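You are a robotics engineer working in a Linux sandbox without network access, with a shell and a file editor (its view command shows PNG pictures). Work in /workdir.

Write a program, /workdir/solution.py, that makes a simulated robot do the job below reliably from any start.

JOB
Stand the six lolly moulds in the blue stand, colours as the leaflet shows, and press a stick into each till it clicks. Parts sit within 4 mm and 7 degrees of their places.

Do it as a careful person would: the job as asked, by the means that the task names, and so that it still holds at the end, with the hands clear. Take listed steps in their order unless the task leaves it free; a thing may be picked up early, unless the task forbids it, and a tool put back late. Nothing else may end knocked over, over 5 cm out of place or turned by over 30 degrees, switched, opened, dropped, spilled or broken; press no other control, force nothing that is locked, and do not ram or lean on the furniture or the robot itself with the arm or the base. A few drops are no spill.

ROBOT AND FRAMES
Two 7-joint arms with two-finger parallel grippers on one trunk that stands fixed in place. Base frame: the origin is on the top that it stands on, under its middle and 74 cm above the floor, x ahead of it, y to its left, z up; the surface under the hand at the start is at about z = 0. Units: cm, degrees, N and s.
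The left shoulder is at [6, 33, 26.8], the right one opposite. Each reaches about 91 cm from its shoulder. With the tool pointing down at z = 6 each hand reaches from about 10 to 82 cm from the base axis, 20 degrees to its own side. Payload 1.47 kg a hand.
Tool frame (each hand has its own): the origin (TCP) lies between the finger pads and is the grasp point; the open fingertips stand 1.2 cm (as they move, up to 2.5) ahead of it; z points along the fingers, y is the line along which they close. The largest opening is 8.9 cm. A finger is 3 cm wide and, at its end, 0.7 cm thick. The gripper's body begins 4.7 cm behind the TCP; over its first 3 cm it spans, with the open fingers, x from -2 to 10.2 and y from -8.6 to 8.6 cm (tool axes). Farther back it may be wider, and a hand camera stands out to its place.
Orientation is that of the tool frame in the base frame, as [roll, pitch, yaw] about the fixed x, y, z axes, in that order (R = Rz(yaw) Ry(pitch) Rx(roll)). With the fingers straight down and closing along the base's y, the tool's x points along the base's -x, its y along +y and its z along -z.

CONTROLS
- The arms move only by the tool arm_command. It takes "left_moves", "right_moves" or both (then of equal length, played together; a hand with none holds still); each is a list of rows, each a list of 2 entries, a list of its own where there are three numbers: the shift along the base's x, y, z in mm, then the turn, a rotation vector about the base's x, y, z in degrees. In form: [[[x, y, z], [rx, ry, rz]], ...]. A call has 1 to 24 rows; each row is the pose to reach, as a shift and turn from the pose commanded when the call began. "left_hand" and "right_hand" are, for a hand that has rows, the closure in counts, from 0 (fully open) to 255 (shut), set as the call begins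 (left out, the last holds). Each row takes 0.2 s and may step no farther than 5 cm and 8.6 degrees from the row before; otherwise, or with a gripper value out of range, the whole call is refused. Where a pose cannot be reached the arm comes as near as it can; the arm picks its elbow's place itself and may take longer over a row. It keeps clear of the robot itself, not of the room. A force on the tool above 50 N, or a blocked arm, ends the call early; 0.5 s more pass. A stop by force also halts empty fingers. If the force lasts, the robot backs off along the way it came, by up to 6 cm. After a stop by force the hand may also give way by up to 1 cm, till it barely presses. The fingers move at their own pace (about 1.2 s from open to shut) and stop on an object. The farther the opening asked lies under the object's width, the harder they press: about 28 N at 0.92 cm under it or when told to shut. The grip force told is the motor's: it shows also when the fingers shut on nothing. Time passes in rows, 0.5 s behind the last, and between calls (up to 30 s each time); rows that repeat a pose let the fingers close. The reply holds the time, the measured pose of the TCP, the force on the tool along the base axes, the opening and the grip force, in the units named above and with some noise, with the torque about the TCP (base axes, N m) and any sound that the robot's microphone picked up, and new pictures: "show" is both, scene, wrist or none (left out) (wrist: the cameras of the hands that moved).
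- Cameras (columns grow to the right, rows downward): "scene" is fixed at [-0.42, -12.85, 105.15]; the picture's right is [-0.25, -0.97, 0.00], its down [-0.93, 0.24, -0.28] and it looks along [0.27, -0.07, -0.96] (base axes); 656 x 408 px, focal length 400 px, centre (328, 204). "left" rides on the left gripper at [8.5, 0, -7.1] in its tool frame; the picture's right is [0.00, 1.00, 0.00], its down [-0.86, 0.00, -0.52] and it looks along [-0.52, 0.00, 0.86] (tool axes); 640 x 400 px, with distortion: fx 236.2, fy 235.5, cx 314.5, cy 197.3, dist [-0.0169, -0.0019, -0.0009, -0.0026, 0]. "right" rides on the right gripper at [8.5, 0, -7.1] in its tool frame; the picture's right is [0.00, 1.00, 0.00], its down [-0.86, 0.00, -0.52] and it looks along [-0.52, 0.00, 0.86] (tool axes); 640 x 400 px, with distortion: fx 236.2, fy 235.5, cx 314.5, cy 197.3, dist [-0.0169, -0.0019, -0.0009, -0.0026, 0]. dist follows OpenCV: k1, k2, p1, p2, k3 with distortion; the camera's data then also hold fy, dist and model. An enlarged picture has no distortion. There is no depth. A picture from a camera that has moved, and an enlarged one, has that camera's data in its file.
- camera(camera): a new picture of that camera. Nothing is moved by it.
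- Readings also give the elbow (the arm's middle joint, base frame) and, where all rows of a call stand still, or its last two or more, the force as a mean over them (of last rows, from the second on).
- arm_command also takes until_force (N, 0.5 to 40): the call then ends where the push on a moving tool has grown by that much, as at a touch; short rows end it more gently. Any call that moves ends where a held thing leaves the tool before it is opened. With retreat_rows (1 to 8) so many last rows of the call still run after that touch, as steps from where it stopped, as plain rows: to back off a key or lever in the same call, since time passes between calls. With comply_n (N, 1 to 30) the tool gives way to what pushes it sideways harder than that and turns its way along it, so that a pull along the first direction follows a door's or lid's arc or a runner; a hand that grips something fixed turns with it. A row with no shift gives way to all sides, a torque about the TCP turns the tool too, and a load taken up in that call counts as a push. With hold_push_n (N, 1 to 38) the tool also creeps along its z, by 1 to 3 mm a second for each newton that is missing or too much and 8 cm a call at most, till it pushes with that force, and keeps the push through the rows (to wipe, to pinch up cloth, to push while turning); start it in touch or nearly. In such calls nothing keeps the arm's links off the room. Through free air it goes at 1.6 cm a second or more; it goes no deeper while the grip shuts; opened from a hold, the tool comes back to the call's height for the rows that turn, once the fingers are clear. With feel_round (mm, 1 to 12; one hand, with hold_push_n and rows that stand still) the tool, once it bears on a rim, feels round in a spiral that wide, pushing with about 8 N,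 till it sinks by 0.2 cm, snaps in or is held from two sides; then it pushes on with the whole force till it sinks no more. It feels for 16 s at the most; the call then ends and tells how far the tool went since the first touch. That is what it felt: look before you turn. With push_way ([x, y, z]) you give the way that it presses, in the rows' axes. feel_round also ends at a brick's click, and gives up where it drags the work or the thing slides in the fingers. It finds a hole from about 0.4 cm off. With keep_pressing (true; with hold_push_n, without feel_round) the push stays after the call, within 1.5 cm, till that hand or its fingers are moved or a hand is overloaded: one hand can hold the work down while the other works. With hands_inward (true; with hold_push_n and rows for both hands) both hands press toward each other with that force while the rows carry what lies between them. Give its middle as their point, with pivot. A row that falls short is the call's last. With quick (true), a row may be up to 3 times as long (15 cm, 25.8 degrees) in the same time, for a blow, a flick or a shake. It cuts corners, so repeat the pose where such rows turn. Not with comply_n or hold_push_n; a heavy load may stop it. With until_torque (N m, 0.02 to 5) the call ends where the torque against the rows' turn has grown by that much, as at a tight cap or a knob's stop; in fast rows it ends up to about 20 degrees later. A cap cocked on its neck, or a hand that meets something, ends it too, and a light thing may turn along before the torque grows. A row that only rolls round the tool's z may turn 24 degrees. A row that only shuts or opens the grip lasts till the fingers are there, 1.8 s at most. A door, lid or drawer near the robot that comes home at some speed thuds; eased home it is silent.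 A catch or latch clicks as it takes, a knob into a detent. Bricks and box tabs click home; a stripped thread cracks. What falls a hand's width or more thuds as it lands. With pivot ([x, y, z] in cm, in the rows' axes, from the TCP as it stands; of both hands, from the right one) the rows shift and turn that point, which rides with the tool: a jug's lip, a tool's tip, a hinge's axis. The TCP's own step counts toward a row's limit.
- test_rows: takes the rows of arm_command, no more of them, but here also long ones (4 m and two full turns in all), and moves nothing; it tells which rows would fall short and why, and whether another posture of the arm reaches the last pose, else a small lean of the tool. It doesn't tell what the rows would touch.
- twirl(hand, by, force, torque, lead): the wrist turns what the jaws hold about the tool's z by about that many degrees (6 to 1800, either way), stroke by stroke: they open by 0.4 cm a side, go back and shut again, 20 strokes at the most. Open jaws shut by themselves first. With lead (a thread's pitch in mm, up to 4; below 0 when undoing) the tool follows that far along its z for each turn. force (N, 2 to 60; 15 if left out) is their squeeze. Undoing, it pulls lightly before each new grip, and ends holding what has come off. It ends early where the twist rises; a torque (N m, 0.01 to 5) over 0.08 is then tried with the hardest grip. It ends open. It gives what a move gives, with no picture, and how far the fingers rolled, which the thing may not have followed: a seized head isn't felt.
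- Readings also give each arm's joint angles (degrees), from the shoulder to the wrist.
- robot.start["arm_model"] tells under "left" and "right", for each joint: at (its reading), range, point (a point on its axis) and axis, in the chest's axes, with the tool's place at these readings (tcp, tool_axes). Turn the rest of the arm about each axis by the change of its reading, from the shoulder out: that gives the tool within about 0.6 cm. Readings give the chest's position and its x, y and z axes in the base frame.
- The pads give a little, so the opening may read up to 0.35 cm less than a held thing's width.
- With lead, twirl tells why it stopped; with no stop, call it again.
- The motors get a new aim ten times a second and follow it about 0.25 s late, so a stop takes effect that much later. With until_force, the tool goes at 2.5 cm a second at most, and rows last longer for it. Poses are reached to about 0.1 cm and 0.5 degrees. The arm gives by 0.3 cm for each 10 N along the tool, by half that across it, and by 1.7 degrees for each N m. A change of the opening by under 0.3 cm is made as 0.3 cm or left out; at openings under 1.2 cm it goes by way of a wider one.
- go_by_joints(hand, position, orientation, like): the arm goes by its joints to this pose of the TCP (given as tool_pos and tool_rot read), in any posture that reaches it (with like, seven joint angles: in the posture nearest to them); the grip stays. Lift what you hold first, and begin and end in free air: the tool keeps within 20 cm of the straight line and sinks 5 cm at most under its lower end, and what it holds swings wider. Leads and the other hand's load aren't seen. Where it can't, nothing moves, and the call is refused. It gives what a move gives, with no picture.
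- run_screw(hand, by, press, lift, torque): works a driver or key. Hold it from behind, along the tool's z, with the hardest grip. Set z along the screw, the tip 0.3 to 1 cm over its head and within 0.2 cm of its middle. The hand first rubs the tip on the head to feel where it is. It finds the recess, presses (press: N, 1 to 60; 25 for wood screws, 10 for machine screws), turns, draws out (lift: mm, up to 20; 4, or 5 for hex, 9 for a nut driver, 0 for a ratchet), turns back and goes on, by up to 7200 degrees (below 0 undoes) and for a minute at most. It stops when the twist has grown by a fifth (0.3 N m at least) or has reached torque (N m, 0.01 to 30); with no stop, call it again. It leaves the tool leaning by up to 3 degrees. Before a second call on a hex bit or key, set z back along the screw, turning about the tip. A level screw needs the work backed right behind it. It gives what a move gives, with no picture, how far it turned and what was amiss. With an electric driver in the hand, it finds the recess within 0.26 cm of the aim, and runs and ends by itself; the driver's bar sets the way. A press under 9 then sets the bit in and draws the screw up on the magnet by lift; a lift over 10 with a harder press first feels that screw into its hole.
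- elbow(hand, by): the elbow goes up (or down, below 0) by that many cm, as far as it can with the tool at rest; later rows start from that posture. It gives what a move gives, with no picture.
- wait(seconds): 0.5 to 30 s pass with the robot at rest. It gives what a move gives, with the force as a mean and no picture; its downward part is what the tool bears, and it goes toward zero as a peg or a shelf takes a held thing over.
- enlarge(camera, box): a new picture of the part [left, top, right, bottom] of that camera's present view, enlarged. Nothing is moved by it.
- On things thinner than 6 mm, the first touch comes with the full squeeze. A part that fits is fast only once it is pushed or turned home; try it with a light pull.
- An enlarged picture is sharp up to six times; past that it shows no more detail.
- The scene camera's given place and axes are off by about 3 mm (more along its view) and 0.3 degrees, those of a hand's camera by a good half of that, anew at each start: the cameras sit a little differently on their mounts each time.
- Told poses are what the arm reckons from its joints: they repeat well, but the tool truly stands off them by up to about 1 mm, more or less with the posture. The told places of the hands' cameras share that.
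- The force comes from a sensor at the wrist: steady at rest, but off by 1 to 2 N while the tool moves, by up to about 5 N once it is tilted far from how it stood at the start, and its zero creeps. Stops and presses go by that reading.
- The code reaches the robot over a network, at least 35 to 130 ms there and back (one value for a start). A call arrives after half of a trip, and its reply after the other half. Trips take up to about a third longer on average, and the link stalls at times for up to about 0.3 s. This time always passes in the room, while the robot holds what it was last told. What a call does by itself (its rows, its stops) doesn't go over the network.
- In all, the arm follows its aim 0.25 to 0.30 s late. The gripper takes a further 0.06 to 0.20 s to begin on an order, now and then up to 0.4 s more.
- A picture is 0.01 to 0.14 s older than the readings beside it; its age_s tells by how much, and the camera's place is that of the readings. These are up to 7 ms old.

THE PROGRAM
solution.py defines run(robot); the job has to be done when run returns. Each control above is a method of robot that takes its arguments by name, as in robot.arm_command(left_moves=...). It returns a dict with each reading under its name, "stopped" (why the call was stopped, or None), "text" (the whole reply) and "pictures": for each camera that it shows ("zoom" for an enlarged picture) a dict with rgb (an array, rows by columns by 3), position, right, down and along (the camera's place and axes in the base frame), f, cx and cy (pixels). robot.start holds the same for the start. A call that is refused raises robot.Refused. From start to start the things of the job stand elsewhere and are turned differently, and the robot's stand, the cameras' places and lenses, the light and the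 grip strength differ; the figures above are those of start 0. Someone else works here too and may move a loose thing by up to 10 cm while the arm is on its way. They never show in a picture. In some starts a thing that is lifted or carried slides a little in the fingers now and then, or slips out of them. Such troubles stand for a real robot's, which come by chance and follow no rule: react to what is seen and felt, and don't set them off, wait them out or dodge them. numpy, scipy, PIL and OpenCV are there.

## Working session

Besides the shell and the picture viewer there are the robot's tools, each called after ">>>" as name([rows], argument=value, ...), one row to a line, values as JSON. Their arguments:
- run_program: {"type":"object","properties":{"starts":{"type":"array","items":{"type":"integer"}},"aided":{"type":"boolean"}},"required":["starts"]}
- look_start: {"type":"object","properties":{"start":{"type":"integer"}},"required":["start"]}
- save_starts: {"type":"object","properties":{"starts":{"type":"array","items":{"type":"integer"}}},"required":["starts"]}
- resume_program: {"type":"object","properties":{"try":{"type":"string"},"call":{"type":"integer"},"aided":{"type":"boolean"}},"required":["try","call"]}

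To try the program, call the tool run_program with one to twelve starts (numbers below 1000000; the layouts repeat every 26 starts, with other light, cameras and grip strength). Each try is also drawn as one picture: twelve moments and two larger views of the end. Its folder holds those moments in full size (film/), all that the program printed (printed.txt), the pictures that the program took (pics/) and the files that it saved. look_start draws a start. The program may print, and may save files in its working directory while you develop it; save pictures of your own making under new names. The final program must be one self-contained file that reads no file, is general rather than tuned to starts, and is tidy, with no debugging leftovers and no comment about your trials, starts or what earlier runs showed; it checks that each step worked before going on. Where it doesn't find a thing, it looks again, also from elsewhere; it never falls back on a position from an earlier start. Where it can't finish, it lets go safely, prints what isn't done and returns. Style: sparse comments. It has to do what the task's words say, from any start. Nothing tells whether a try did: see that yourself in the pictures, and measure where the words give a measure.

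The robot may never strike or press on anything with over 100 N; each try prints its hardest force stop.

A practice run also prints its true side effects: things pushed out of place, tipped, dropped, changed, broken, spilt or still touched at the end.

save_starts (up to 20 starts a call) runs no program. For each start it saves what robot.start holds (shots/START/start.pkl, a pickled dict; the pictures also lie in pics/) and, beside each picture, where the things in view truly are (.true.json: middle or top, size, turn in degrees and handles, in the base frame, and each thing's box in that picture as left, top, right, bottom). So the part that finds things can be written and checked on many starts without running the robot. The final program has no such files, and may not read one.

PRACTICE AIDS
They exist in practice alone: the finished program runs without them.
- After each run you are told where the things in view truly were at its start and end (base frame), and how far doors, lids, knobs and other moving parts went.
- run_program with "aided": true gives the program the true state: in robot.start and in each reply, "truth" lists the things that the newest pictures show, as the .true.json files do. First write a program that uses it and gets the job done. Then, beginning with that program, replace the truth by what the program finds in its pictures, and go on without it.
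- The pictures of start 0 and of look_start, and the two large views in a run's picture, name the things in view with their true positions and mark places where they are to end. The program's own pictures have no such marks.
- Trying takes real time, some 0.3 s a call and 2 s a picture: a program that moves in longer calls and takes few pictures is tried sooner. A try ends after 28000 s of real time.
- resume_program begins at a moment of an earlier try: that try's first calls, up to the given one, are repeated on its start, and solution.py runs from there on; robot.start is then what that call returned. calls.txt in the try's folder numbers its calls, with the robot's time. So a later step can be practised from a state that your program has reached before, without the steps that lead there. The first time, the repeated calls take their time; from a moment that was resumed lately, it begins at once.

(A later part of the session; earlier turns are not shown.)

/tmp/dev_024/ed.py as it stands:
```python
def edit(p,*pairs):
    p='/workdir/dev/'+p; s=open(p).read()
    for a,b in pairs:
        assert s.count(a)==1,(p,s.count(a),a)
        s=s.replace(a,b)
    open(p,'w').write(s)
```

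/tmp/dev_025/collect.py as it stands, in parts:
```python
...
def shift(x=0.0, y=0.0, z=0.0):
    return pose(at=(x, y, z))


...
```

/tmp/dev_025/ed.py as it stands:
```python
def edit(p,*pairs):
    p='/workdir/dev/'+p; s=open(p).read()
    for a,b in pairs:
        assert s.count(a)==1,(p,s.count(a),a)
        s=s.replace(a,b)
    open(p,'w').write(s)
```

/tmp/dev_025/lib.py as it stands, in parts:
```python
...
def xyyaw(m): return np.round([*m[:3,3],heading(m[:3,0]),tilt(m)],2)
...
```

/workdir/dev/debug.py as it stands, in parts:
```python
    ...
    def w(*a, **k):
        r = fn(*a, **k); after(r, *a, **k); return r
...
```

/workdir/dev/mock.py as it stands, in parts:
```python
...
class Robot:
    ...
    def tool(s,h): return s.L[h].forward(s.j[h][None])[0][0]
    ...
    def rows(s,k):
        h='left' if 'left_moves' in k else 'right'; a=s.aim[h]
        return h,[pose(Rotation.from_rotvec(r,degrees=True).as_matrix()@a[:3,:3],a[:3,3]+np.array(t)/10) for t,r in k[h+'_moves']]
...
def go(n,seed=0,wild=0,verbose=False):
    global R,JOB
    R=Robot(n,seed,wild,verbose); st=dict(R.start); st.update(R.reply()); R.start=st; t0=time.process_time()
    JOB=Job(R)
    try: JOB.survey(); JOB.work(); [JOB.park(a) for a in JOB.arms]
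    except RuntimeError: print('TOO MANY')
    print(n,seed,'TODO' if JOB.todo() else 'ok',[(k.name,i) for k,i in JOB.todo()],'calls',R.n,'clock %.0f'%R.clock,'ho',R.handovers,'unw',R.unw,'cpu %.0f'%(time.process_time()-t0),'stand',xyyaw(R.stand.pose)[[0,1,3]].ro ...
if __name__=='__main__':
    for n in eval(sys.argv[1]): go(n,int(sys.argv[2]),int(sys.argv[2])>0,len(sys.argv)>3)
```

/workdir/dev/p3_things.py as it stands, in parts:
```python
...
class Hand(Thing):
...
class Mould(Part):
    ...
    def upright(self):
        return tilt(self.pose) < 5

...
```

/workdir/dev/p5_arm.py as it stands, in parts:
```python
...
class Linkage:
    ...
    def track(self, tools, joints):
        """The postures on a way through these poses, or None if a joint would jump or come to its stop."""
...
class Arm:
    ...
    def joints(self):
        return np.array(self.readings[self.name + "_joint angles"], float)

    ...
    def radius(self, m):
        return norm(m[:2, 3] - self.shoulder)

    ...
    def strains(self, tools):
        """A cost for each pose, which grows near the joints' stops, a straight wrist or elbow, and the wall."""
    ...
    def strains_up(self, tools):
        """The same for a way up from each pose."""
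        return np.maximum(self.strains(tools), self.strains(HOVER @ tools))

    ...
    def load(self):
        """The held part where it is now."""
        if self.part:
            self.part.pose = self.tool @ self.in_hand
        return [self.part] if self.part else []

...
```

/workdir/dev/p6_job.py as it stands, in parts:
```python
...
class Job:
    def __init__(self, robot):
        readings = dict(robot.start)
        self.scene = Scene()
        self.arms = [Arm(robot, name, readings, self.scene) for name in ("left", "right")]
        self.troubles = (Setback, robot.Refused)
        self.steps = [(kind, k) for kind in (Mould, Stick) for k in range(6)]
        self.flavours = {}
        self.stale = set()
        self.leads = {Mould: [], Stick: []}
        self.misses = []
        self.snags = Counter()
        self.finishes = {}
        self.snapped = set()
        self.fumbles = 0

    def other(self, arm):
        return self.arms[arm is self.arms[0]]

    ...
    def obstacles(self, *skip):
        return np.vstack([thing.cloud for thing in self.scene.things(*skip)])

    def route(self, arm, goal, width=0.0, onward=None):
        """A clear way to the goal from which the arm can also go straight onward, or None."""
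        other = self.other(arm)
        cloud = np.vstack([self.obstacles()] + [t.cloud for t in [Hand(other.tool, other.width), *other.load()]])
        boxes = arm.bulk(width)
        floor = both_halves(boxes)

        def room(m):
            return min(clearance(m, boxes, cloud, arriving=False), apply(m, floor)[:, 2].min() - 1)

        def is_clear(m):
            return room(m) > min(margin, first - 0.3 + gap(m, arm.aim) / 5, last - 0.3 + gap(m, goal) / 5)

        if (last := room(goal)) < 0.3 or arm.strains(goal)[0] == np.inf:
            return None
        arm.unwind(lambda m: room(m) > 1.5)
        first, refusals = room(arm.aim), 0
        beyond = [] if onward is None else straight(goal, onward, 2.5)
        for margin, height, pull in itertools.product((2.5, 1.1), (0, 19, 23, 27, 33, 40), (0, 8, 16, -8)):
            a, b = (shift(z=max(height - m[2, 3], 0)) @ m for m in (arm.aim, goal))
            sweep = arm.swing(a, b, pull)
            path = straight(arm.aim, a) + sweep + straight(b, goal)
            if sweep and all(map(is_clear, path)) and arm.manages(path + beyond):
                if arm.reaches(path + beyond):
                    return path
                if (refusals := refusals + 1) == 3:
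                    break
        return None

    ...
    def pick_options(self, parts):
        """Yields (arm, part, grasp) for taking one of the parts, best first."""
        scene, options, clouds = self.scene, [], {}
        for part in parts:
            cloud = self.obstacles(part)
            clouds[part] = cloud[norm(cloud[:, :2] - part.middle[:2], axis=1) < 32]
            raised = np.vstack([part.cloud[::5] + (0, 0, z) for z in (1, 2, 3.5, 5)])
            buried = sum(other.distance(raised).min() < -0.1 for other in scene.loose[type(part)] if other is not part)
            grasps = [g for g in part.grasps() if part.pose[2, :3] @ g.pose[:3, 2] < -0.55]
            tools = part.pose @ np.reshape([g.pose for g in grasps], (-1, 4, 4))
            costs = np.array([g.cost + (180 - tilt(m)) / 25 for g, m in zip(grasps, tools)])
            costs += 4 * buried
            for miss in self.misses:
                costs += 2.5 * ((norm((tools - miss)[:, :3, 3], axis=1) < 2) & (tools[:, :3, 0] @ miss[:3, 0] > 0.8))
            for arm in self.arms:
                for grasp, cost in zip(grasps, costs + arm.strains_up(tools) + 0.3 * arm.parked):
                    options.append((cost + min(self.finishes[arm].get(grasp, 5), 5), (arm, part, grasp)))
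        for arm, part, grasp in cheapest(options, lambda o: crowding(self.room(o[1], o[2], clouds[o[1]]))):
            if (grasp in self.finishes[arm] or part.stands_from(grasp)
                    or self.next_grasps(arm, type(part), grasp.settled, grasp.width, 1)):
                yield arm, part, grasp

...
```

```bash
cd /workdir && cat dev/p2_see.py && cat dev/debug.py && cat brief.sh
```

```text
# ---------------------------------------------------------------- seeing

def ramp(value, low, high):
    return np.clip((value - low) / (high - low), 0, 1)


def sample(image, uv):
    line = np.float32(uv).reshape(-1, 2)
    sheet = np.resize(line, (len(line) // 256 + 1, 256, 2))
    values = cv2.remap(image, sheet, None, cv2.INTER_LINEAR, borderMode=cv2.BORDER_REPLICATE)
    return values.reshape(-1, *image.shape[2:])[:len(line)].reshape(*uv.shape[:-1], *image.shape[2:])


class View:
    """A picture from a hand's camera, with maps of its colours."""

    def __init__(self, picture, tool, width, gains=1.0, offset=(0, 0, 0)):
        self.source, self.tool = (picture, tool, width), tool
        self.rgb = np.float32(picture["rgb"] / gains)
        self.size = np.array(self.rgb.shape[1::-1])
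        self.focal = picture["f"]
        self.centre = np.array([picture["cx"], picture["cy"]]) - 0.5
        self.eye = picture["position"] + tool[:3, :3] @ offset
        self.axes = np.column_stack([picture[k] for k in ("right", "down", "along")])
        self.fingers = Hand(tool, width, parts=7)
        log = np.log(cv2.GaussianBlur(self.rgb, (0, 0), 0.7) + 8)
        self.chroma = log[..., :2] - log[..., 1:]
        red, yellow = self.chroma[..., 0], self.chroma[..., 1]
        self.maps = {
            "green": ramp(np.minimum(-red, yellow), 0.06, 0.22),
            "blue": ramp(np.minimum(-red, -yellow), 0.04, 0.16),
            "cool": ramp(-red, 0.1, 0.25),
            "vivid": norm(self.chroma, axis=2) * np.where(red > 0, 3, 0).astype(np.float32),
            "dark": ramp(log[..., 0], 4.7, 4.0),
            "fruit": ramp(np.maximum(red - 0.36, np.minimum(red, yellow / 2 - 0.28)), 0, 0.12),
            "pale": ramp(np.abs(red) + np.abs(yellow), 0.6, 0.1) * ramp(log[..., 1], 3.8, 4.4)}

    def moved(self, m):
        view = copy.copy(self)
        view.eye, view.axes = apply(m, self.eye), m[:3, :3] @ self.axes
        return view

    def project(self, points):
        local = (points - self.eye) @ self.axes
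        return self.focal * local[..., :2] / np.maximum(local[..., 2:], 1e-3) + self.centre

    def scale(self, points):
        """Pixels per cm at these points."""
        return self.focal / np.maximum((points - self.eye) @ self.axes[:, 2], 1.0)

    def at(self, image, points):
        return sample(image, self.project(points))

    def sees(self, points, things=(), slack=0.4):
        uv = self.project(points)
        seen = ((uv > 1) & (uv < self.size - 2)).all(-1) & ((points - self.eye) @ self.axes[:, 2] > 1)
        seen[seen] = ~self.fingers.hides(self.eye, points[seen], 0.0)
        for thing in things:
            seen[seen] = ~thing.hides(self.eye, points[seen], slack)
        return seen

    def paint(self, things):
        canvas = np.zeros(self.size[::-1], np.uint8)
        for points in (solid for thing in things for solid in thing.solids()):
            if ((points - self.eye) @ self.axes[:, 2]).min() > 0.5:
                cv2.fillConvexPoly(canvas, cv2.convexHull(np.int32(8 * self.project(points) + 4)), 1, shift=3)
        return canvas


def match(views, colour, templates, area, pitch, yaws, things=(), count=1, apart=3.0, enough=2):
    """Slides weighted point templates over the area. Returns the best (score, template's index, pose)."""
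    reach = int(max(norm(p[:, :2], axis=1).max() for p, _ in templates) / pitch) + 2
    xs, ys = (np.arange(a - reach * pitch, b + reach * pitch, pitch) for a, b in np.reshape(area, (2, 2)))
    nx, ny = len(xs) - 2 * reach, len(ys) - 2 * reach
    layers = {}
    for level in {round(z / pitch) for p, _ in templates for z in p[:, 2]}:
        points = np.stack(np.meshgrid(xs, ys, level * pitch, indexing="ij"), -1).reshape(-1, 3)
        seen = np.array([v.sees(points, things) for v in views])
        value = np.array([v.at(v.maps[colour], points) for v in views])
        mean = (value * seen).sum(0) / np.maximum(seen.sum(0), enough)
        layers[level] = np.float32(mean ** 2).reshape(len(xs), len(ys))
    found = []
    for index, (points, weights) in enumerate(templates):
        for yaw in yaws:
            score = np.zeros((nx, ny), np.float32)
            cells = np.rint(apply(turn("z", yaw), points) / pitch).astype(int) + (reach, reach, 0)
            for (i, j, level), weight in zip(cells, np.float32(weights)):
                score += weight * layers[level][i:i + nx, j:j + ny]
            for _ in range(count):
                i, j = np.unravel_index(score.argmax(), score.shape)
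                found.append((float(score[i, j]), index, flat(xs[i + reach], ys[j + reach], yaw)))
                r = int(apart / pitch)
                score[max(i - r, 0):i + r + 1, max(j - r, 0):j + r + 1] = -9
    return sorted(found, key=lambda f: -f[0])


def distinct(things, count, apart, angle=180):
    """The first things of the list that differ from each other in place or in turn."""
    kept = []
    for thing in things:
        middle = thing.middle
        if not any(norm(middle - at) < apart and angle_between(nearer_flip(thing.pose, k.pose), k.pose) < angle
                   for k, at in kept):
            kept.append((thing, middle))
            if len(kept) == count:
                break
    return [thing for thing, _ in kept]


def contrast(inside, outside):
    """A template that scores 1 where the colour fills the inside and is missing outside."""
    weights = np.r_[np.full(len(inside), 1 / len(inside)), np.full(len(outside), -1 / max(len(outside), 1))]
    return np.vstack([inside, np.reshape(outside, (-1, 3))]), weights


def edge_profiles(thing, view, things, steps):
    """Points on a thing's edges, their normals, and how clear an edge the picture shows along these."""
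    contours = thing.contours(view)
    points, ways = map(np.concatenate, zip(*contours, *thing.creases(view)))
    seen = view.sees(points, [t for t in things if t is not thing or thing.loops])
    on_contour = seen[:sum(len(p) for p, _ in contours)].sum()
    points, ways = points[seen], ways[seen]
    normals = np.cross(ways, points - view.eye)
    normals /= np.maximum(norm(normals, axis=1, keepdims=True), 1e-9)
    pixel = np.maximum(1 / view.scale(points)[:, None], steps[1] - steps[0])

    def across(image, half):
        return [view.at(image, points[:, None] + normals[:, None] * (steps + d)[..., None]) for d in (-half, half)]

    inner, outer = across(view.rgb, 0.8 * pixel)
    slope = norm(inner - outer, axis=-1)
    peaks = slope * np.pad(slope[:, 1:-1] >= np.maximum(slope[:, :-2], slope[:, 2:]), ((0, 0), (1, 1)))
    peaks /= norm(inner + outer, axis=-1) / 2 + 60
    if thing.outlined:
        inner, outer = across(view.maps[thing.outlined], 2 * pixel)
        peaks[:on_contour] *= np.clip(inner - outer, 0, 1)[:on_contour]
    return points, normals, peaks / (peaks + 0.1)


def refine(thing, views, things, spread, reaches=(0.5, 0.3, 0.2, 0.15), axes=np.eye(3)):
    """Pulls a thing's edges onto those in the pictures. Returns how well they then agree, from 0 to 1.

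    The spread tells how far the pose may be off along and about the axes.
    """
    both = np.kron(np.eye(2), axes)
    prior = both @ np.diag(np.r_[spread[:3], np.radians(spread[3:])] ** -2.0) @ both.T
    dice = np.random.default_rng(0).normal(size=(500, 6)) * np.linspace(0, 1.3, 500)[:, None] ** 0.5
    moved, agreement = np.zeros(6), 0.0
    for reach in reaches:
        steps = np.linspace(-2, 2, 41) * reach
        points, normals, clear = map(np.concatenate, zip(*(edge_profiles(thing, v, things, steps) for v in views)))
        if len(points) < 12:
            return 0.0
        centre, each = thing.pose[:3, 3], np.arange(len(points))
        rows = np.hstack([normals, np.cross(points - centre, normals)])
        tries = dice @ inv(np.linalg.cholesky(rows.T @ rows * 4 / len(points) / reach ** 2 + prior))
        blurred = ndimage.gaussian_filter1d(clear, 2.0, axis=1, mode="constant") * 5
        cells = np.clip(np.rint(tries @ rows.T * 10 / reach).astype(int) + 20, 0, 40)
        step = tries[np.argmax(blurred[each, cells].sum(1) - ((tries + moved) @ prior * (tries + moved)).sum(1))]
        for gate in reach * np.array([0.6, 0.5, 0.4, 0.4]):
            near = clear * np.exp(-0.5 * ((steps - (rows @ step)[:, None]) / gate) ** 2)
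            offsets, weights = steps[near.argmax(1)], near.max(1) / 0.15 ** 2
            step = np.linalg.solve(rows.T * weights @ rows + prior, rows.T * weights @ offsets - prior @ moved)
        thing.pose = pose(at=centre) @ twist(step) @ pose(at=-centre) @ thing.pose
        moved += step
        agreement = near.max(1).mean()
    return agreement


class Evidence:
    """What speaks for and against a thing of one colour, at each pixel of some views."""

    def __init__(self, views, kind, cover):
        self.views, self.values = views, []
        for view in views:
            value = (1 + kind.opacity) * view.maps[kind.colour] - kind.opacity
            hidden = view.paint([view.fingers, *cover]) > 0
            self.values.append(np.where(hidden, np.maximum(value, 0), value))

    def without(self, things):
        rest = copy.copy(self)
        rest.values = [np.where(cv2.dilate(view.paint(things), None) > 0, 0, value)
                       for view, value in zip(self.views, self.values)]
        return rest

    def support(self, thing):
        """The mean area in a view, in square cm, that the thing accounts for."""
        areas = []
        for view, value in zip(self.views, self.values):
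            mask = view.paint([thing])
            if mask.any():
                areas.append(cv2.mean(value, mask)[0] * cv2.countNonZero(mask) / view.scale(thing.middle) ** 2)
        return sum(areas) / max(len(areas), min(len(self.views), 2))

    def left_over(self, region):
        """The largest area of the colour that any view shows in this region, thin fringes aside."""
        areas = []
        for view, value in zip(self.views, self.values):
            scale = view.scale(region.middle)
            fringe = np.ones((int(0.4 * scale) + 1,) * 2, np.uint8)
            mask = cv2.morphologyEx(view.paint([region]) * (value > 0.5), cv2.MORPH_OPEN, fringe)
            areas.append(cv2.countNonZero(mask) / scale ** 2)
        return max(areas)


def explain(evidence, families, count, things):
    """Picks and refines up to so many guesses from these families, till they account for the colour in the views."""
    def best_beside(others, rival=None):
        rest, tried = evidence.without(others), [rival, *rival.twins()] if rival else []
        for family in families:
            free = (g for g in family if all(norm(g.middle - o.middle) > g.elbow_room for o in others))
            tried += [g for g in heapq.nlargest(5, free, key=rest.support) if rest.support(g) > g.least_support / 4]
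        tried = [copy.copy(g) for g in tried]
        for guess in tried:
            guess.agreement = refine(guess, evidence.views, things + others, guess.spread, (0.6, 0.4, 0.25, 0.15))
            guess.support = rest.support(guess) * (guess.lowest > -0.7)
        best = max(tried, key=lambda g: g.support * (0.1 + g.agreement), default=None)
        return [best] if best and best.support > best.least_support else []

    chosen = []
    while len(chosen) < count and (more := best_beside(chosen)):
        chosen += more
    for thing in list(chosen):
        chosen.remove(thing)
        chosen += best_beside(chosen, thing)
    return chosen


def hue(views, points):
    """The angle of the colour at these points: it grows from red through orange to yellow."""
    return heading(sum(view.at(view.chroma, points)[view.sees(points)].sum(0) for view in views))


def colour_cast(views):
    """The gains of a hand's camera, by how the hand's grey housing appears along the bottom of wide views."""
    grey = np.median([view.rgb[-6:, 260:380] for view in views], axis=(0, 1, 2))
    return np.clip(grey / grey[1], 0.82, 1.22)


def mount_error(views):
    """How far a hand's camera sits from its told place, by how its open fingers appear."""
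    fingers = OpenFingers(np.eye(4))
    views = [view.moved(inv(view.tool)) for view in views]
    for view in views:
        view.fingers = Thing(np.eye(4))
    agreement = refine(fingers, views, [], (0.3, 0.3, 0.3, 0.01, 0.01, 0.01), (0.3, 0.2, 0.1, 0.07))
    return -fingers.pose[:3, 3] if agreement > 0.25 else np.zeros(3)


# ---- development logging
import pickle as _pk, time as _tm, traceback as _tb
np.set_printoptions(precision=2, suppress=True, linewidth=200)

_LOG, _M = [], []
def _f(m): return '(%.2f %.2f %.2f y%.0f t%.1f)' % (*m[:3, 3], heading(m[:3, 0]), tilt(m))
def _wrap(owner, name, after):
    get, put = (owner.get, owner.__setitem__) if isinstance(owner, dict) else (lambda n: getattr(owner, n), lambda n, v: setattr(owner, n, v))
    fn = get(name)
    def w(*a, **k):
        r = fn(*a, **k); after(r, *a, **k); return r
    put(name, w)
class _Spy:
    def __init__(s, r): s.r, s.n, s.start, s.Refused, s.truth, s.pics = r, 0, r.start, r.Refused, [], 0
    def __getattr__(s, name):
        def call(**k):
            if s.n > 1400: raise RuntimeError('too many calls')
            r = getattr(s.r, name)(**k); s.n += 1
            if name == 'enlarge': s.truth = r.get('truth', []); s.pics += 1
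            if name == 'test_rows' and 'short' in r['text']: print('   #%d' % s.n, re.sub(r'(, \d+)+ ', '.. ', r['text'])[:130]); _M.append('#%d %s %s' % (s.n, r['text'], np.array(list(k.values())[0]).round().tolist()))
            if name == 'go_by_joints': h = k['hand']; _M.append('#%d elbow %s %s j%s like %s from %s clock %s %s' % (s.n, h, r[h + '_tool_pos'], [round(a) for a in r[h + '_joint angles']], np.round(k['like']), np.round(k['position'], 2), r['clock'], r['stopped']))
            if name == 'arm_command':
                h = 'left' if 'left_moves' in k else 'right'
                _M.append('#%d %s %d %s %s j%s el%s w%s F%s' % (s.n, h, len(k[h + '_moves']), r[h + '_tool_pos'], r[h + '_tool_rot'], [round(a) for a in r[h + '_joint angles']], [round(a) for a in r[h + '_elbow']], r[h + '_width'], r[h + '_contact_force']))
                heard = [l for l in r['text'].splitlines() if l.startswith('heard')]
                if r['stopped'] or heard: print("   #%d" % s.n, h, "uf", k.get("until_force"), re.sub(r"stopped in |\(.*?\)|the force on the tool changed.*|the commanded.*", "", str(r["stopped"]))[:60], heard, r[h + '_tool_pos'], r[h + '_contact_force'], 'w', r[h + '_width'])
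            return r
        return call
def _true(part):
    c = apply(part.pose, (0, 0, -.85) if isinstance(part, Stick) else (0, 0, 4))
    T = [t for t in _S.truth if t['name'].endswith('lolly ' + part.name)]
    if not T: return ''
    t = min(T, key=lambda t: norm(c - t['centre'])); return 'err %s t%.1f' % (c - t['centre'], tilt(part.pose) - t['tilt'])
def _look(v, arm, *a):
    _LOG.append(dict(n=_S.n, pic=dict(rgb=np.uint8(np.minimum(v.rgb, 255)), f=v.focal, cx=v.centre[0] + .5, cy=v.centre[1] + .5, position=v.eye, right=v.axes[:, 0], down=v.axes[:, 1], along=v.axes[:, 2]),
                     tool=v.tool, width=arm.width, hand=arm.name, truth=_S.truth, things=[(type(t).__name__, t.pose.copy()) for t in _J.scene.things()],
                     arms=[(a.tool, a.width, a.part and type(a.part).__name__, a.in_hand) for a in _J.arms]))
_wrap(Arm, 'look', _look)
_Q = []
_wrap(globals(), 'refine', lambda r, t, *a, **k: _Q.append('%s%.2f' % (type(t).__name__[:2], r)))
def _q():
    s = ' '.join(_Q[-6:]); _Q.clear(); return s
_wrap(Scene, 'find_parts', lambda r, s, kind, v, area: (_Q.clear(), print('#%d found' % _S.n, kind.name, area, *['\n     %s s%.1f q%.2f %s' % (_f(p.pose), p.support, p.agreement, p.shade or '') for p in s.loose[kind]])))
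_wrap(Scene, 'follow_part', lambda r, s, p, v: print('#%d follow' % _S.n, p.name, r, _f(p.pose), _true(p), 'sup %.1f left %.1f' % (s.evidence(type(p), [v], p).support(p), s.evidence(type(p), [v]).left_over(Region(p.middle, 11, 7))), _q()))
_wrap(Scene, 'follow_stand', lambda r, s, *a: print('#%d stand' % _S.n, r, _f(s.stand.pose), _q()))
_wrap(Job, 'fit_held', lambda r, j, arm, *a: print('#%d held' % _S.n, arm.name, arm.grasp.site, 'd', (arm.in_hand @ arm.grasp.settled)[:3, 3], Rotation.from_matrix((arm.in_hand @ arm.grasp.settled)[:3, :3]).as_rotvec(degrees=True).round(1), _true(arm.part), len(_Q), _q()))
_wrap(Job, 'close_on', lambda r, j, arm, p, g, b: print('#%d closed' % _S.n, arm.name, g.site, g.width, 'open %.1f' % g.opening, 'cost %.2f' % g.cost, 'room %.2f' % j.room(p, g, j.obstacles(p)), 'w', arm.width, _f(arm.tool), 'j', arm.joints.astype(int).tolist()))
_wrap(Job, 'aim_at', lambda r, j, arm, k: print('#%d aim' % _S.n, k, _f(r), _q()))
_wrap(Job, 'do_step', lambda r, j, kind, k: print('#%d ======== done' % _S.n, kind.name, k, k in j.scene.done[kind], 'clock', j.arms[0].readings['clock']))
_wrap(Scene, 'seen_in_seat', lambda r, s, kind, k, *a: print('#%d seat' % _S.n, kind.name, k, r and (inv(s.seat(kind, k)) @ r.pose)[:3, 3], r and _true(r), _q()))
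_wrap(Arm, 'calibrate', lambda r, a, v: print('calibration', a.name, *a.calibration))
_wrap(Scene, 'unseat', lambda r, s, k, f: print('#%d UNSEAT' % _S.n, k))
_wrap(Job, 'put_down', lambda r, j, a: print('#%d PUT' % _S.n, _f(a.tool)))
_init = Job.__init__
def _i(j, robot):
    global _J; _J = j; _init(j, robot)
Job.__init__ = _i
_run = run
def run(robot):
    global _S; _S = _Spy(robot); t = _tm.process_time()
    import io, contextlib
    out = io.StringIO()
    with contextlib.redirect_stdout(out):
        try: _run(_S)
        except Exception: print('CRASH', _tb.format_exc())
    open('log.txt', 'w').write(out.getvalue()); open('moves.txt', 'w').write('\n'.join(_M))
    print(*[l[:70] for l in out.getvalue().splitlines() if l.startswith(('Setb', 'A stick', 'Not', 'CRASH'))][:6], 'cpu %.0f pics %d' % (_tm.process_time() - t, _S.pics), sep='\n')
    for l in _LOG: l['pic']['rgb'] = cv2.imencode('.jpg', l['pic']['rgb'][..., ::-1], [cv2.IMWRITE_JPEG_QUALITY, 98, cv2.IMWRITE_JPEG_SAMPLING_FACTOR, cv2.IMWRITE_JPEG_SAMPLING_FACTOR_444])[1]
    _pk.dump(_LOG, open('log.pkl', 'wb'))
#!/bin/bash
for d in "$@"; do echo "== $d: real slips $(grep -c 'left the tool' $d/log.txt), drops $(grep -c DROP $d/log.txt), snaps $(grep -c snap $d/log.txt), refusals $(grep -c 'fall short' $d/log.txt)"; grep -E "Setback|CRASH|Error|False|None$|uf (5|6) |UNSEAT|PUT|Not done" $d/log.txt | grep -v -E "on purpose|has left|no longer lies|done .* False" | cut -c1-130 | uniq -c | head -${N:-10}; done
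```

```bash
cd /workdir && cat > /tmp/m13.py <<'EOF'
import sys
sys.argv=['x']
src=open('/workdir/dev/mock.py').read().replace("if __name__=='__main__'","if False")
exec(src)
_ac=Robot.arm_command
def ac(s,**k):
    h,P=s.rows(k)
    r=_ac(s,**k)
    if 72<s.n<96: print('  #%d'%s.n,h,len(P),xyyaw(P[-1]),'w %.1f'%s.w[h],'other',xyyaw(s.tool('left' if h=='right' else 'right')), [a.parked for a in JOB.arms])
    return r
Robot.arm_command=ac
go(13,0,0,True)
EOF
python /tmp/m13.py 2>&1 | head -50
```

```text
#67 closed left mould top [ 40.67  28.59   7.63 -89.87 179.93] [ 27.  -7. -20. 153.  -4.  34. -79.]
  #73 left 19 [ 24.25   3.19   8.91  -8.71 179.87] w 3.1 other [ 21.02 -58.99  39.   -60.   180.  ] [False, True]
  #74 left 20 [ 24.25   3.19   7.31  -8.71 179.88] w 3.1 other [ 21.02 -58.99  39.   -60.   180.  ] [False, True]
  #75 left 1 [ 24.25   3.19   8.11  -8.71 179.87] w 4.9 other [ 21.02 -58.99  39.   -60.   180.  ] [False, True]
  #76 left 5 [ 24.27   3.19  17.11  -8.71 179.87] w 4.9 other [ 21.02 -58.99  39.   -60.   180.  ] [False, True]
  #79 left 16 [ 25.94  42.29  39.    25.   180.  ] w 4.9 other [ 21.02 -58.99  39.   -60.   180.  ] [False, True]
  #82 right 21 [ 57.81 -25.24  33.17  58.76 179.84] w 4.1 other [ 25.94  42.29  39.    25.   180.  ] [True, False]
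  #83 right 19 [ 30.1   29.86  15.95 163.64 179.71] w 4.1 other [ 25.94  42.29  39.    25.   180.  ] [True, False]
  #85 right 1 [ 30.1   29.86  15.95 163.64 179.71] w 4.1 other [ 25.94  42.29  39.    25.   180.  ] [True, False]
  #86 right 16 [ 30.13  29.89   7.95 163.64 179.71] w 4.1 other [ 25.94  42.29  39.    25.   180.  ] [True, False]
  #87 right 1 [ 30.13  29.89   7.95 163.64 179.71] w 3.1 other [ 25.94  42.29  39.    25.   180.  ] [True, False]
#87 closed right mould top [ 30.13  29.89   7.95 163.64 179.71] [ 43.  59.  46.  66. -42.  70. -76.]
#87 hit Hand by right -0.4
#87 hit Hand by right -0.4
  #88 right 10 [ 30.13  29.89  19.06 163.64 179.71] w 3.1 other [ 25.94  42.29  39.    25.   180.  ] [True, False]
#88 Setback there is no way to put the mould in
#88 hit Hand by right -0.4
  #89 right 1 [ 30.13  29.89  19.06 163.64 179.71] w 3.1 other [ 25.94  42.29  39.    25.   180.  ] [True, False]
  #91 right 15 [ 44.     9.    19.05  90.   180.  ] w 3.1 other [ 25.94  42.29  39.    25.   180.  ] [True, False]
  #92 right 17 [ 44.     9.     9.05  90.   180.  ] w 3.1 other [ 25.94  42.29  39.    25.   180.  ] [True, False]
  #93 right 20 [ 44.     9.     6.05  90.   180.  ] w 3.1 other [ 25.94  42.29  39.    25.   180.  ] [True, False]
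#93 put down mould
  #94 right 1 [ 44.    9.    7.1  90.  180. ] w 4.3 other [ 25.94  42.29  39.    25.   180.  ] [True, False]
  #95 right 5 [ 44.    9.   16.1  90.  180. ] w 4.3 other [ 25.94  42.29  39.    25.   180.  ] [True, False]
#114 closed left mould top [ 44.     9.01   7.2  -90.   180.  ] [ 51.  11. -18. 132.   6.  37. -62.]
#130 closed left mould top [ 40.74  21.2    7.54 -89.84 179.87] [ 52.  -4. -34. 149.  -4.  34. -68.]
#146 closed left mould top [ 20.79  28.07   7.23 -13.87 157.82] [ 37. -31. -23. 170. -11.  61.  12.]
#162 closed left mould top [ 42.47  35.35   7.48 -69.86 179.97] [ 31.  -4. -35. 150.  -4.  34. -70.]
#180 closed left mould top [ 27.83  35.79   7.74  -6.96 167.84] [ 19. -27. -28. 166. -18.  52.   2.]
#196 closed left stick top [ 38.76 -19.53  10.25 -85.64 178.97] [ 47.  37.  14.  88.  -9.  57. -23.]
#213 closed left stick top [ 28.83 -20.2   10.26 -85.71 178.22] [ 55.  28.  13. 102.  -7.  50. -15.]
#230 closed left stick top [  27.46  -27.02   10.42 -118.11  168.74] [ 56.  34.  15.  95.  -3.  43. -48.]
#249 closed right stick top [ 29.85 -35.12  10.2  -85.81 179.28] [ -7. -38.   3. 172.   2.  45.  79.]
#266 closed right stick blade [  35.15  -38.21    4.66 -103.88  175.58] [-17.  -9.   9. 162.  -5.  29. 100.]
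#275 closed left stick top [ 39.   -10.91  22.89  -0.   127.5 ] [ 78.   0. -33. 130.  80.  35. -19.]
#298 closed right stick blade [ 44.92 -33.12   4.84 -27.4  176.28] [  7.   6.  -8. 144.   7.  33.  21.]
#307 closed left stick top [ 39.   -10.11  23.35  -0.   127.5 ] [ 84.  -2. -40. 131.  78.  35. -18.]
13 0 ok [] calls 324 clock 553 ho 2 unw 10 cpu 25 stand [31. -1. -9.] 
     #87 hit Hand by right -0.4 
     #88 Setback there is no way to put the mould in 
     #88 hit Hand by right -0.4 
     #93 put down mould
```

```bash
cd /workdir && cp -r dev /tmp/dev_027 2>/dev/null; python - <<'EOF'
exec(open('dev/ed.py').read())
edit('p6_job.py',
("""        cloud = np.vstack([self.obstacles()] + [t.cloud for t in [Hand(other.tool, other.width), *other.load()]])
""","""        hands = [Hand(shift(z=-drop) @ other.tool, other.width) for drop in ((0, 12) if other.parked else (0,))]
        cloud = np.vstack([self.obstacles()] + [thing.cloud for thing in hands + other.load()])
"""),
("self.troubles = (Setback, robot.Refused)","self.troubles = (Setback, robot.Refused, ValueError)"))
EOF
(python dev/mock.py "[13,0,2,5,8,14,25,1,3,4,6]" 0 > /tmp/m1.txt 2>&1 & python dev/mock.py "[7,9,10,11,12,16,17,18,19,21,22,23]" 0 > /tmp/m2.txt 2>&1; wait; cat /tmp/m1.txt /tmp/m2.txt)
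```

```text
13 0 ok [] calls 321 clock 545 ho 2 unw 7 cpu 24 stand [31. -1. -9.] 
     #88 Setback there is no way to put the mould in 
     #93 put down mould
0 0 ok [] calls 349 clock 622 ho 5 unw 16 cpu 23 stand [ 28. -29. -90.]
2 0 ok [] calls 332 clock 590 ho 4 unw 12 cpu 22 stand [ 41. -21.  36.]
5 0 ok [] calls 352 clock 606 ho 6 unw 8 cpu 23 stand [ 37. -29. -89.]
8 0 ok [] calls 355 clock 642 ho 5 unw 12 cpu 22 stand [ 30. -29. -94.]
14 0 ok [] calls 329 clock 579 ho 4 unw 7 cpu 21 stand [ 25. -29. -86.]
25 0 ok [] calls 386 clock 694 ho 8 unw 11 cpu 28 stand [ 38. -29. -87.]
1 0 ok [] calls 368 clock 651 ho 7 unw 7 cpu 25 stand [  35.  -30. -152.]
3 0 ok [] calls 358 clock 639 ho 6 unw 8 cpu 23 stand [ 37. -28.  -7.]
4 0 ok [] calls 366 clock 655 ho 5 unw 17 cpu 23 stand [ 32. -23. -85.]
6 0 ok [] calls 376 clock 679 ho 7 unw 13 cpu 26 stand [ 37. -30. -91.]
7 0 ok [] calls 376 clock 680 ho 6 unw 13 cpu 27 stand [ 35. -27. -85.]
9 0 ok [] calls 341 clock 593 ho 5 unw 8 cpu 22 stand [ 40. -30. -94.]
10 0 ok [] calls 317 clock 548 ho 3 unw 7 cpu 19 stand [ 39. -28. -88.]
11 0 ok [] calls 345 clock 611 ho 5 unw 7 cpu 22 stand [  35.  -31. -174.]
12 0 ok [] calls 350 clock 624 ho 5 unw 7 cpu 22 stand [ 36. -28. -13.]
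16 0 ok [] calls 334 clock 591 ho 4 unw 10 cpu 20 stand [ 34. -28. -27.]
17 0 ok [] calls 358 clock 630 ho 6 unw 10 cpu 25 stand [ 34. -32. -20.]
18 0 ok [] calls 312 clock 545 ho 3 unw 5 cpu 18 stand [ 37. -28. -92.]
19 0 ok [] calls 373 clock 677 ho 7 unw 10 cpu 26 stand [ 39. -29. -78.]
21 0 ok [] calls 343 clock 604 ho 5 unw 6 cpu 22 stand [ 38. -19. -83.]
22 0 ok [] calls 395 clock 712 ho 8 unw 13 cpu 28 stand [ 38. -29. -90.]
23 0 ok [] calls 375 clock 670 ho 7 unw 10 cpu 26 stand [  34.  -28. -167.]
```

```bash
cd /workdir && python /tmp/m13.py 2>&1 | sed -n 1,22p; cat > /tmp/m13b.py <<'EOF'
import sys
sys.argv=['x']
src=open('/workdir/dev/mock.py').read().replace("if __name__=='__main__'","if False")
exec(src)
_r=Job.route
def route(s,arm,goal,width=0.0,onward=None):
    p=_r(s,arm,goal,width,onward)
    if 78<R.n<92: print('   route',R.n,arm.name,xyyaw(arm.aim),arm.joints.round(),'->',xyyaw(goal),p is not None, 'strain',arm.strains(goal), arm.linkage.upright(goal[None]).round())
    return p
Job.route=route
_m=Arm.manages
def man(s,poses):
    r=_m(s,poses)
    if 86<R.n<90: print('      manages',r, s.linkage.track(poses,s.joints) is None)
    return r
Arm.manages=man
go(13,0,0,False)
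EOF
python /tmp/m13b.py 2>&1 | uniq -c | head -40
```

```text
#67 closed left mould top [ 40.67  28.59   7.63 -89.87 179.93] [ 27.  -7. -20. 153.  -4.  34. -79.]
  #73 left 19 [ 24.25   3.19   8.91  -8.71 179.87] w 3.1 other [ 21.02 -58.99  39.   -60.   180.  ] [False, True]
  #74 left 20 [ 24.25   3.19   7.31  -8.71 179.88] w 3.1 other [ 21.02 -58.99  39.   -60.   180.  ] [False, True]
  #75 left 1 [ 24.25   3.19   8.11  -8.71 179.87] w 4.9 other [ 21.02 -58.99  39.   -60.   180.  ] [False, True]
  #76 left 5 [ 24.27   3.19  17.11  -8.71 179.87] w 4.9 other [ 21.02 -58.99  39.   -60.   180.  ] [False, True]
  #79 left 16 [ 25.94  42.29  39.    25.   180.  ] w 4.9 other [ 21.02 -58.99  39.   -60.   180.  ] [False, True]
  #82 right 21 [ 57.81 -25.24  33.17  10.96 179.84] w 6.2 other [ 25.94  42.29  39.    25.   180.  ] [True, False]
  #83 right 19 [ 30.1   29.86  15.95  73.64 179.71] w 6.2 other [ 25.94  42.29  39.    25.   180.  ] [True, False]
  #85 right 1 [ 30.1   29.86  15.95  73.64 179.71] w 6.2 other [ 25.94  42.29  39.    25.   180.  ] [True, False]
  #86 right 16 [ 30.13  29.89   7.95  73.64 179.71] w 6.2 other [ 25.94  42.29  39.    25.   180.  ] [True, False]
  #87 right 1 [ 30.13  29.89   7.95  73.64 179.71] w 4.4 other [ 25.94  42.29  39.    25.   180.  ] [True, False]
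#87 closed right mould top [ 30.13  29.89   7.95  73.64 179.71] [ 44.  58.  44.  66. -40.  69.  13.]
  #88 right 10 [ 30.13  29.89  19.06  73.64 179.71] w 4.4 other [ 25.94  42.29  39.    25.   180.  ] [True, False]
#88 Setback there is no way to put the mould in
  #89 right 1 [ 30.13  29.89  19.06  73.64 179.71] w 4.4 other [ 25.94  42.29  39.    25.   180.  ] [True, False]
  #91 right 11 [ 44.     9.    19.05  90.   180.  ] w 4.4 other [ 25.94  42.29  39.    25.   180.  ] [True, False]
  #92 right 17 [ 44.     9.     9.05  90.   180.  ] w 4.4 other [ 25.94  42.29  39.    25.   180.  ] [True, False]
  #93 right 20 [ 44.     9.     6.05  90.   180.  ] w 4.4 other [ 25.94  42.29  39.    25.   180.  ] [True, False]
#93 put down mould
  #94 right 1 [ 44.    9.    7.1  90.  180. ] w 6.2 other [ 25.94  42.29  39.    25.   180.  ] [True, False]
  #95 right 5 [ 44.    9.   16.1  90.  180. ] w 6.2 other [ 25.94  42.29  39.    25.   180.  ] [True, False]
#114 closed left mould top [ 44.    9.    7.2   0.  180. ] [ 39.  11.  -6. 132.   2.  37.  31.]
      1    route 79 right [ 21.02 -58.99  39.   -60.   180.  ] [ -7. -42. -31. 119. -21.  98.  25.] -> [ 30.1   29.86  15.95 163.64 179.71] False strain [0.2] [[ 69.  46.   0.  62.  -0.  72. -94.]]
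      1    route 79 right [ 21.02 -58.99  39.   -60.   180.  ] [ -7. -42. -31. 119. -21.  98.  25.] -> [ 30.08  29.84  20.95 163.64 179.71] False strain [0.8] [[ 69.  45.   0.  54.  -0.  80. -95.]]
      1    route 79 right [ 21.02 -58.99  39.   -60.   180.  ] [ -7. -42. -31. 119. -21.  98.  25.] -> [ 30.1   29.86  15.95 -16.36 179.71] False strain [0.21] [[69. 46.  0. 62. -0. 72. 86.]]
      1    route 79 right [ 21.02 -58.99  39.   -60.   180.  ] [ -7. -42. -31. 119. -21.  98.  25.] -> [ 30.08  29.84  20.95 -16.36 179.71] False strain [0.81] [[69. 45.  0. 54. -0. 80. 85.]]
      1    route 81 right [ 21.02 -58.99  39.   -60.   180.  ] [-60. -33.   0. 120.   0.  93.   0.] -> [ 30.1   29.86  15.95  73.64 179.71] True strain [0.2] [[69. 46.  0. 62. -0. 72. -4.]]
      1    route 88 right [ 30.13  29.89  19.06  73.64 179.71] [ 46.  53.  47.  56. -36.  83.  10.] -> [ 23.15  -3.93  20.12  81.3  179.87] False strain [0.] [[ 59. -24.   0. 145.   0.  59. -22.]]
      1    route 88 right [ 30.13  29.89  19.06  73.64 179.71] [ 46.  53.  47.  56. -36.  83.  10.] -> [ 23.16  -3.92  20.12 -98.7  179.87] False strain [1.36] [[ 59. -24.   0. 145.   0.  59. 158.]]
      1    route 89 right [ 30.13  29.89  19.06  73.64 179.71] [ 46.  53.  47.  56. -36.  83.  10.] -> [  14.     12.     19.05 -180.    180.  ] False strain [0.17] [[  80.   -0.    0.  123.    0.   57. -100.]]
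      1    route 89 right [ 30.13  29.89  19.06  73.64 179.71] [ 46.  53.  47.  56. -36.  83.  10.] -> [ 14.    12.    19.05  90.   180.  ] False strain [0.18] [[ 80.  -0.   0. 123.   0.  57. -10.]]
      1    route 89 right [ 30.13  29.89  19.06  73.64 179.71] [ 46.  53.  47.  56. -36.  83.  10.] -> [ 14.    12.    19.05   0.   180.  ] False strain [0.18] [[ 80.  -0.   0. 123.   0.  57.  80.]]
      1    route 89 right [ 30.13  29.89  19.06  73.64 179.71] [ 46.  53.  47.  56. -36.  83.  10.] -> [ 14.     9.    19.05   0.   180.  ] False strain [0.] [[ 79.  -5.   0. 129.   0.  56.  79.]]
      1    route 89 right [ 30.13  29.89  19.06  73.64 179.71] [ 46.  53.  47.  56. -36.  83.  10.] -> [ 14.     9.    19.05  90.   180.  ] False strain [0.] [[ 79.  -5.   0. 130.   0.  56. -11.]]
      1    route 89 right [ 30.13  29.89  19.06  73.64 179.71] [ 46.  53.  47.  56. -36.  83.  10.] -> [  14.      9.     19.05 -180.    180.  ] False strain [0.] [[  79.   -5.    0.  130.    0.   56. -101.]]
      1    route 89 right [ 30.13  29.89  19.06  73.64 179.71] [ 46.  53.  47.  56. -36.  83.  10.] -> [ 14.     6.    19.05  90.   180.  ] False strain [0.] [[ 78. -11.   0. 135.   0.  56. -12.]]
      1    route 89 right [ 30.13  29.89  19.06  73.64 179.71] [ 46.  53.  47.  56. -36.  83.  10.] -> [ 14.     6.    19.05   0.   180.  ] False strain [0.] [[ 78. -11.   0. 135.   0.  56.  78.]]
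      1    route 89 right [ 30.13  29.89  19.06  73.64 179.71] [ 46.  53.  47.  56. -36.  83.  10.] -> [  14.      6.     19.05 -180.    180.  ] False strain [0.] [[  78.  -11.    0.  135.    0.   56. -102.]]
      1    route 89 right [ 30.13  29.89  19.06  73.64 179.71] [ 46.  53.  47.  56. -36.  83.  10.] -> [ 14.     3.    19.05  90.   180.  ] False strain [0.] [[ 78. -17.   0. 141.   0.  56. -12.]]
      1    route 89 right [ 30.13  29.89  19.06  73.64 179.71] [ 46.  53.  47.  56. -36.  83.  10.] -> [ 14.     3.    19.05   0.   180.  ] False strain [0.] [[ 77. -17.   0. 141.   0.  56.  78.]]
      1    route 89 right [ 30.13  29.89  19.06  73.64 179.71] [ 46.  53.  47.  56. -36.  83.  10.] -> [  14.      3.     19.05 -180.    180.  ] False strain [0.] [[  77.  -17.    0.  141.    0.   56. -102.]]
      1    route 89 right [ 30.13  29.89  19.06  73.64 179.71] [ 46.  53.  47.  56. -36.  83.  10.] -> [ 17.    12.    19.05  90.   180.  ] False strain [0.] [[ 76.   1.   0. 122.   0.  57. -14.]]
      1    route 89 right [ 30.13  29.89  19.06  73.64 179.71] [ 46.  53.  47.  56. -36.  83.  10.] -> [ 17.    12.    19.05   0.   180.  ] False strain [0.] [[ 76.   1.   0. 122.   0.  57.  76.]]
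      1    route 89 right [ 30.13  29.89  19.06  73.64 179.71] [ 46.  53.  47.  56. -36.  83.  10.] -> [  17.     12.     19.05 -180.    180.  ] False strain [0.] [[  76.    1.    0.  122.    0.   57. -104.]]
      1    route 89 right [ 30.13  29.89  19.06  73.64 179.71] [ 46.  53.  47.  56. -36.  83.  10.] -> [ 14.     0.    19.05   0.   180.  ] False strain [0.] [[ 76. -23.   0. 146.   0.  57.  76.]]
      1    route 89 right [ 30.13  29.89  19.06  73.64 179.71] [ 46.  53.  47.  56. -36.  83.  10.] -> [ 14.     0.    19.05  90.   180.  ] False strain [0.] [[ 76. -23.   0. 146.   0.  57. -14.]]
      1    route 89 right [ 30.13  29.89  19.06  73.64 179.71] [ 46.  53.  47.  56. -36.  83.  10.] -> [  14.      0.     19.05 -180.    180.  ] False strain [0.] [[  76.  -23.    0.  146.    0.   57. -104.]]
      1    route 89 right [ 30.13  29.89  19.06  73.64 179.71] [ 46.  53.  47.  56. -36.  83.  10.] -> [  17.     15.     19.05 -180.    180.  ] False strain [1.48] [[  77.    6.    0.  116.    0.   58. -103.]]
      1    route 89 right [ 30.13  29.89  19.06  73.64 179.71] [ 46.  53.  47.  56. -36.  83.  10.] -> [ 17.    15.    19.05  90.   180.  ] False strain [1.48] [[ 77.   6.   0. 116.   0.  58. -13.]]
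      1    route 89 right [ 30.13  29.89  19.06  73.64 179.71] [ 46.  53.  47.  56. -36.  83.  10.] -> [ 17.    15.    19.05   0.   180.  ] False strain [1.48] [[ 77.   6.   0. 116.   0.  58.  77.]]
      1    route 89 right [ 30.13  29.89  19.06  73.64 179.71] [ 46.  53.  47.  56. -36.  83.  10.] -> [ 14.    -3.    19.05   0.   180.  ] False strain [0.] [[ 75. -29.   0. 151.   0.  59.  75.]]
      1    route 89 right [ 30.13  29.89  19.06  73.64 179.71] [ 46.  53.  47.  56. -36.  83.  10.] -> [ 14.    -3.    19.05  90.   180.  ] False strain [0.] [[ 75. -29.   0. 151.   0.  59. -15.]]
      1    route 89 right [ 30.13  29.89  19.06  73.64 179.71] [ 46.  53.  47.  56. -36.  83.  10.] -> [  14.     -3.     19.05 -180.    180.  ] False strain [0.] [[  75.  -29.    0.  151.    0.   59. -105.]]
      1    route 89 right [ 30.13  29.89  19.06  73.64 179.71] [ 46.  53.  47.  56. -36.  83.  10.] -> [ 14.   -12.    19.05   0.   180.  ] False strain [0.22] [[ 69. -52.   0. 163.   0.  69.  69.]]
      1    route 89 right [ 30.13  29.89  19.06  73.64 179.71] [ 46.  53.  47.  56. -36.  83.  10.] -> [ 14.   -12.    19.05  90.   180.  ] False strain [0.22] [[ 69. -52.   0. 163.   0.  69. -21.]]
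      1    route 89 right [ 30.13  29.89  19.06  73.64 179.71] [ 46.  53.  47.  56. -36.  83.  10.] -> [  14.    -12.     19.05 -180.    180.  ] False strain [0.23] [[  69.  -52.    0.  163.    0.   69. -111.]]
      1    route 89 right [ 30.13  29.89  19.06  73.64 179.71] [ 46.  53.  47.  56. -36.  83.  10.] -> [ 20.    12.    19.05   0.   180.  ] False strain [0.] [[ 73.   3.   0. 120.   0.  57.  73.]]
      1    route 89 right [ 30.13  29.89  19.06  73.64 179.71] [ 46.  53.  47.  56. -36.  83.  10.] -> [ 20.    12.    19.05  90.   180.  ] False strain [0.] [[ 73.   3.   0. 120.   0.  57. -17.]]
      1    route 89 right [ 30.13  29.89  19.06  73.64 179.71] [ 46.  53.  47.  56. -36.  83.  10.] -> [  20.     12.     19.05 -180.    180.  ] False strain [0.] [[  73.    3.    0.  120.    0.   57. -107.]]
      1    route 89 right [ 30.13  29.89  19.06  73.64 179.71] [ 46.  53.  47.  56. -36.  83.  10.] -> [ 14.    -6.    19.05   0.   180.  ] False strain [0.01] [[ 74. -36.   0. 155.   0.  61.  74.]]
      1    route 89 right [ 30.13  29.89  19.06  73.64 179.71] [ 46.  53.  47.  56. -36.  83.  10.] -> [ 14.    -6.    19.05  90.   180.  ] False strain [0.01] [[ 74. -36.   0. 155.   0.  61. -16.]]
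      1    route 89 right [ 30.13  29.89  19.06  73.64 179.71] [ 46.  53.  47.  56. -36.  83.  10.] -> [  14.     -6.     19.05 -180.    180.  ] False strain [0.02] [[  74.  -36.    0.  155.    0.   61. -106.]]
```

```bash
cd /workdir && python - <<'EOF'
exec(open('dev/ed.py').read())
edit('p6_job.py',
("""                for grasp, cost in zip(grasps, costs + arm.strains_up(tools) + 0.3 * arm.parked):
""","""                across = self.other(arm).radius(part.pose) < 32
                for grasp, cost in zip(grasps, costs + arm.strains_up(tools) + 0.3 * arm.parked + 4 * across):
"""))
EOF
(python dev/mock.py "[13,0,2,14]" 0 > /tmp/m1.txt 2>&1 & python dev/mock.py "[13,8,4]" 3 > /tmp/m2.txt 2>&1; wait; cat /tmp/m1.txt /tmp/m2.txt); ./build.sh
```

```text
13 0 ok [] calls 299 clock 513 ho 2 unw 11 cpu 19 stand [31. -1. -9.]
0 0 ok [] calls 370 clock 653 ho 5 unw 9 cpu 25 stand [ 28. -29. -90.] 
     #159 put down mould
2 0 ok [] calls 333 clock 587 ho 4 unw 5 cpu 24 stand [ 41. -21.  36.]
14 0 ok [] calls 338 clock 601 ho 4 unw 10 cpu 23 stand [ 25. -29. -86.]
13 3 ok [] calls 490 clock 830 ho 5 unw 23 cpu 30 stand [23.  0. -0.] 
     #84 mould lands [32.89 21.63] 
     #85 Setback the mould has left the hand 
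     #133 mould lands [41.68 23.65] 
     #136 Setback the fingers missed the mould 
     #263 stick lands [31.67 14.3 ] 
     #264 Setback the stick has left the hand
8 3 ok [] calls 854 clock 1559 ho 11 unw 45 cpu 57 stand [ 22. -32. -84.] 
     #66 mould lands [23.74  2.88] 
     #67 Setback the mould has left the hand 
     #123 put down mould 
     #208 mould lands [27.31 29.54] 
     #209 Setback the mould has left the hand 
     #280 mould lands [28.65  3.98] 
     #281 Setback the mould has left the hand 
     #328 put down mould 
     #442 mould lands [30.04 16.42] 
     #443 Setback the mould has left the hand 
     #520 put down mould 
     #718 Setback there is no way to hand the stick over 
     #724 table hit 
     #725 put down stick
4 3 ok [] calls 499 clock 864 ho 9 unw 20 cpu 36 stand [ 38. -22. -90.] 
     #65 mould lands [34.2  -7.17] 
     #66 Setback the mould has left the hand 
     #90 mould lands [ 28.93 -12.12] 
     #91 Setback the mould has left the hand 
     #116 mould lands [31.35  0.45] 
     #117 Setback the mould has left the hand 
     #247 mould lands [36.01  7.09] 
     #248 Setback the mould has left the hand
1874 solution.py
```

```bash
cd /workdir && sed -i 's/self.other(arm).radius(part.pose) < 32/self.other(arm).radius(part.pose) < 27/' dev/p6_job.py && (python dev/mock.py "[13,0]" 0 > /tmp/m1.txt 2>&1 & python dev/mock.py "[14,8]" 0 > /tmp/m2.txt 2>&1; wait; cat /tmp/m1.txt /tmp/m2.txt); ./build.sh
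```

```text
13 0 ok [] calls 299 clock 513 ho 2 unw 11 cpu 20 stand [31. -1. -9.]
0 0 ok [] calls 349 clock 622 ho 5 unw 16 cpu 24 stand [ 28. -29. -90.]
14 0 ok [] calls 329 clock 579 ho 4 unw 7 cpu 24 stand [ 25. -29. -86.]
8 0 ok [] calls 355 clock 642 ho 5 unw 12 cpu 23 stand [ 30. -29. -94.]
1874 solution.py
```

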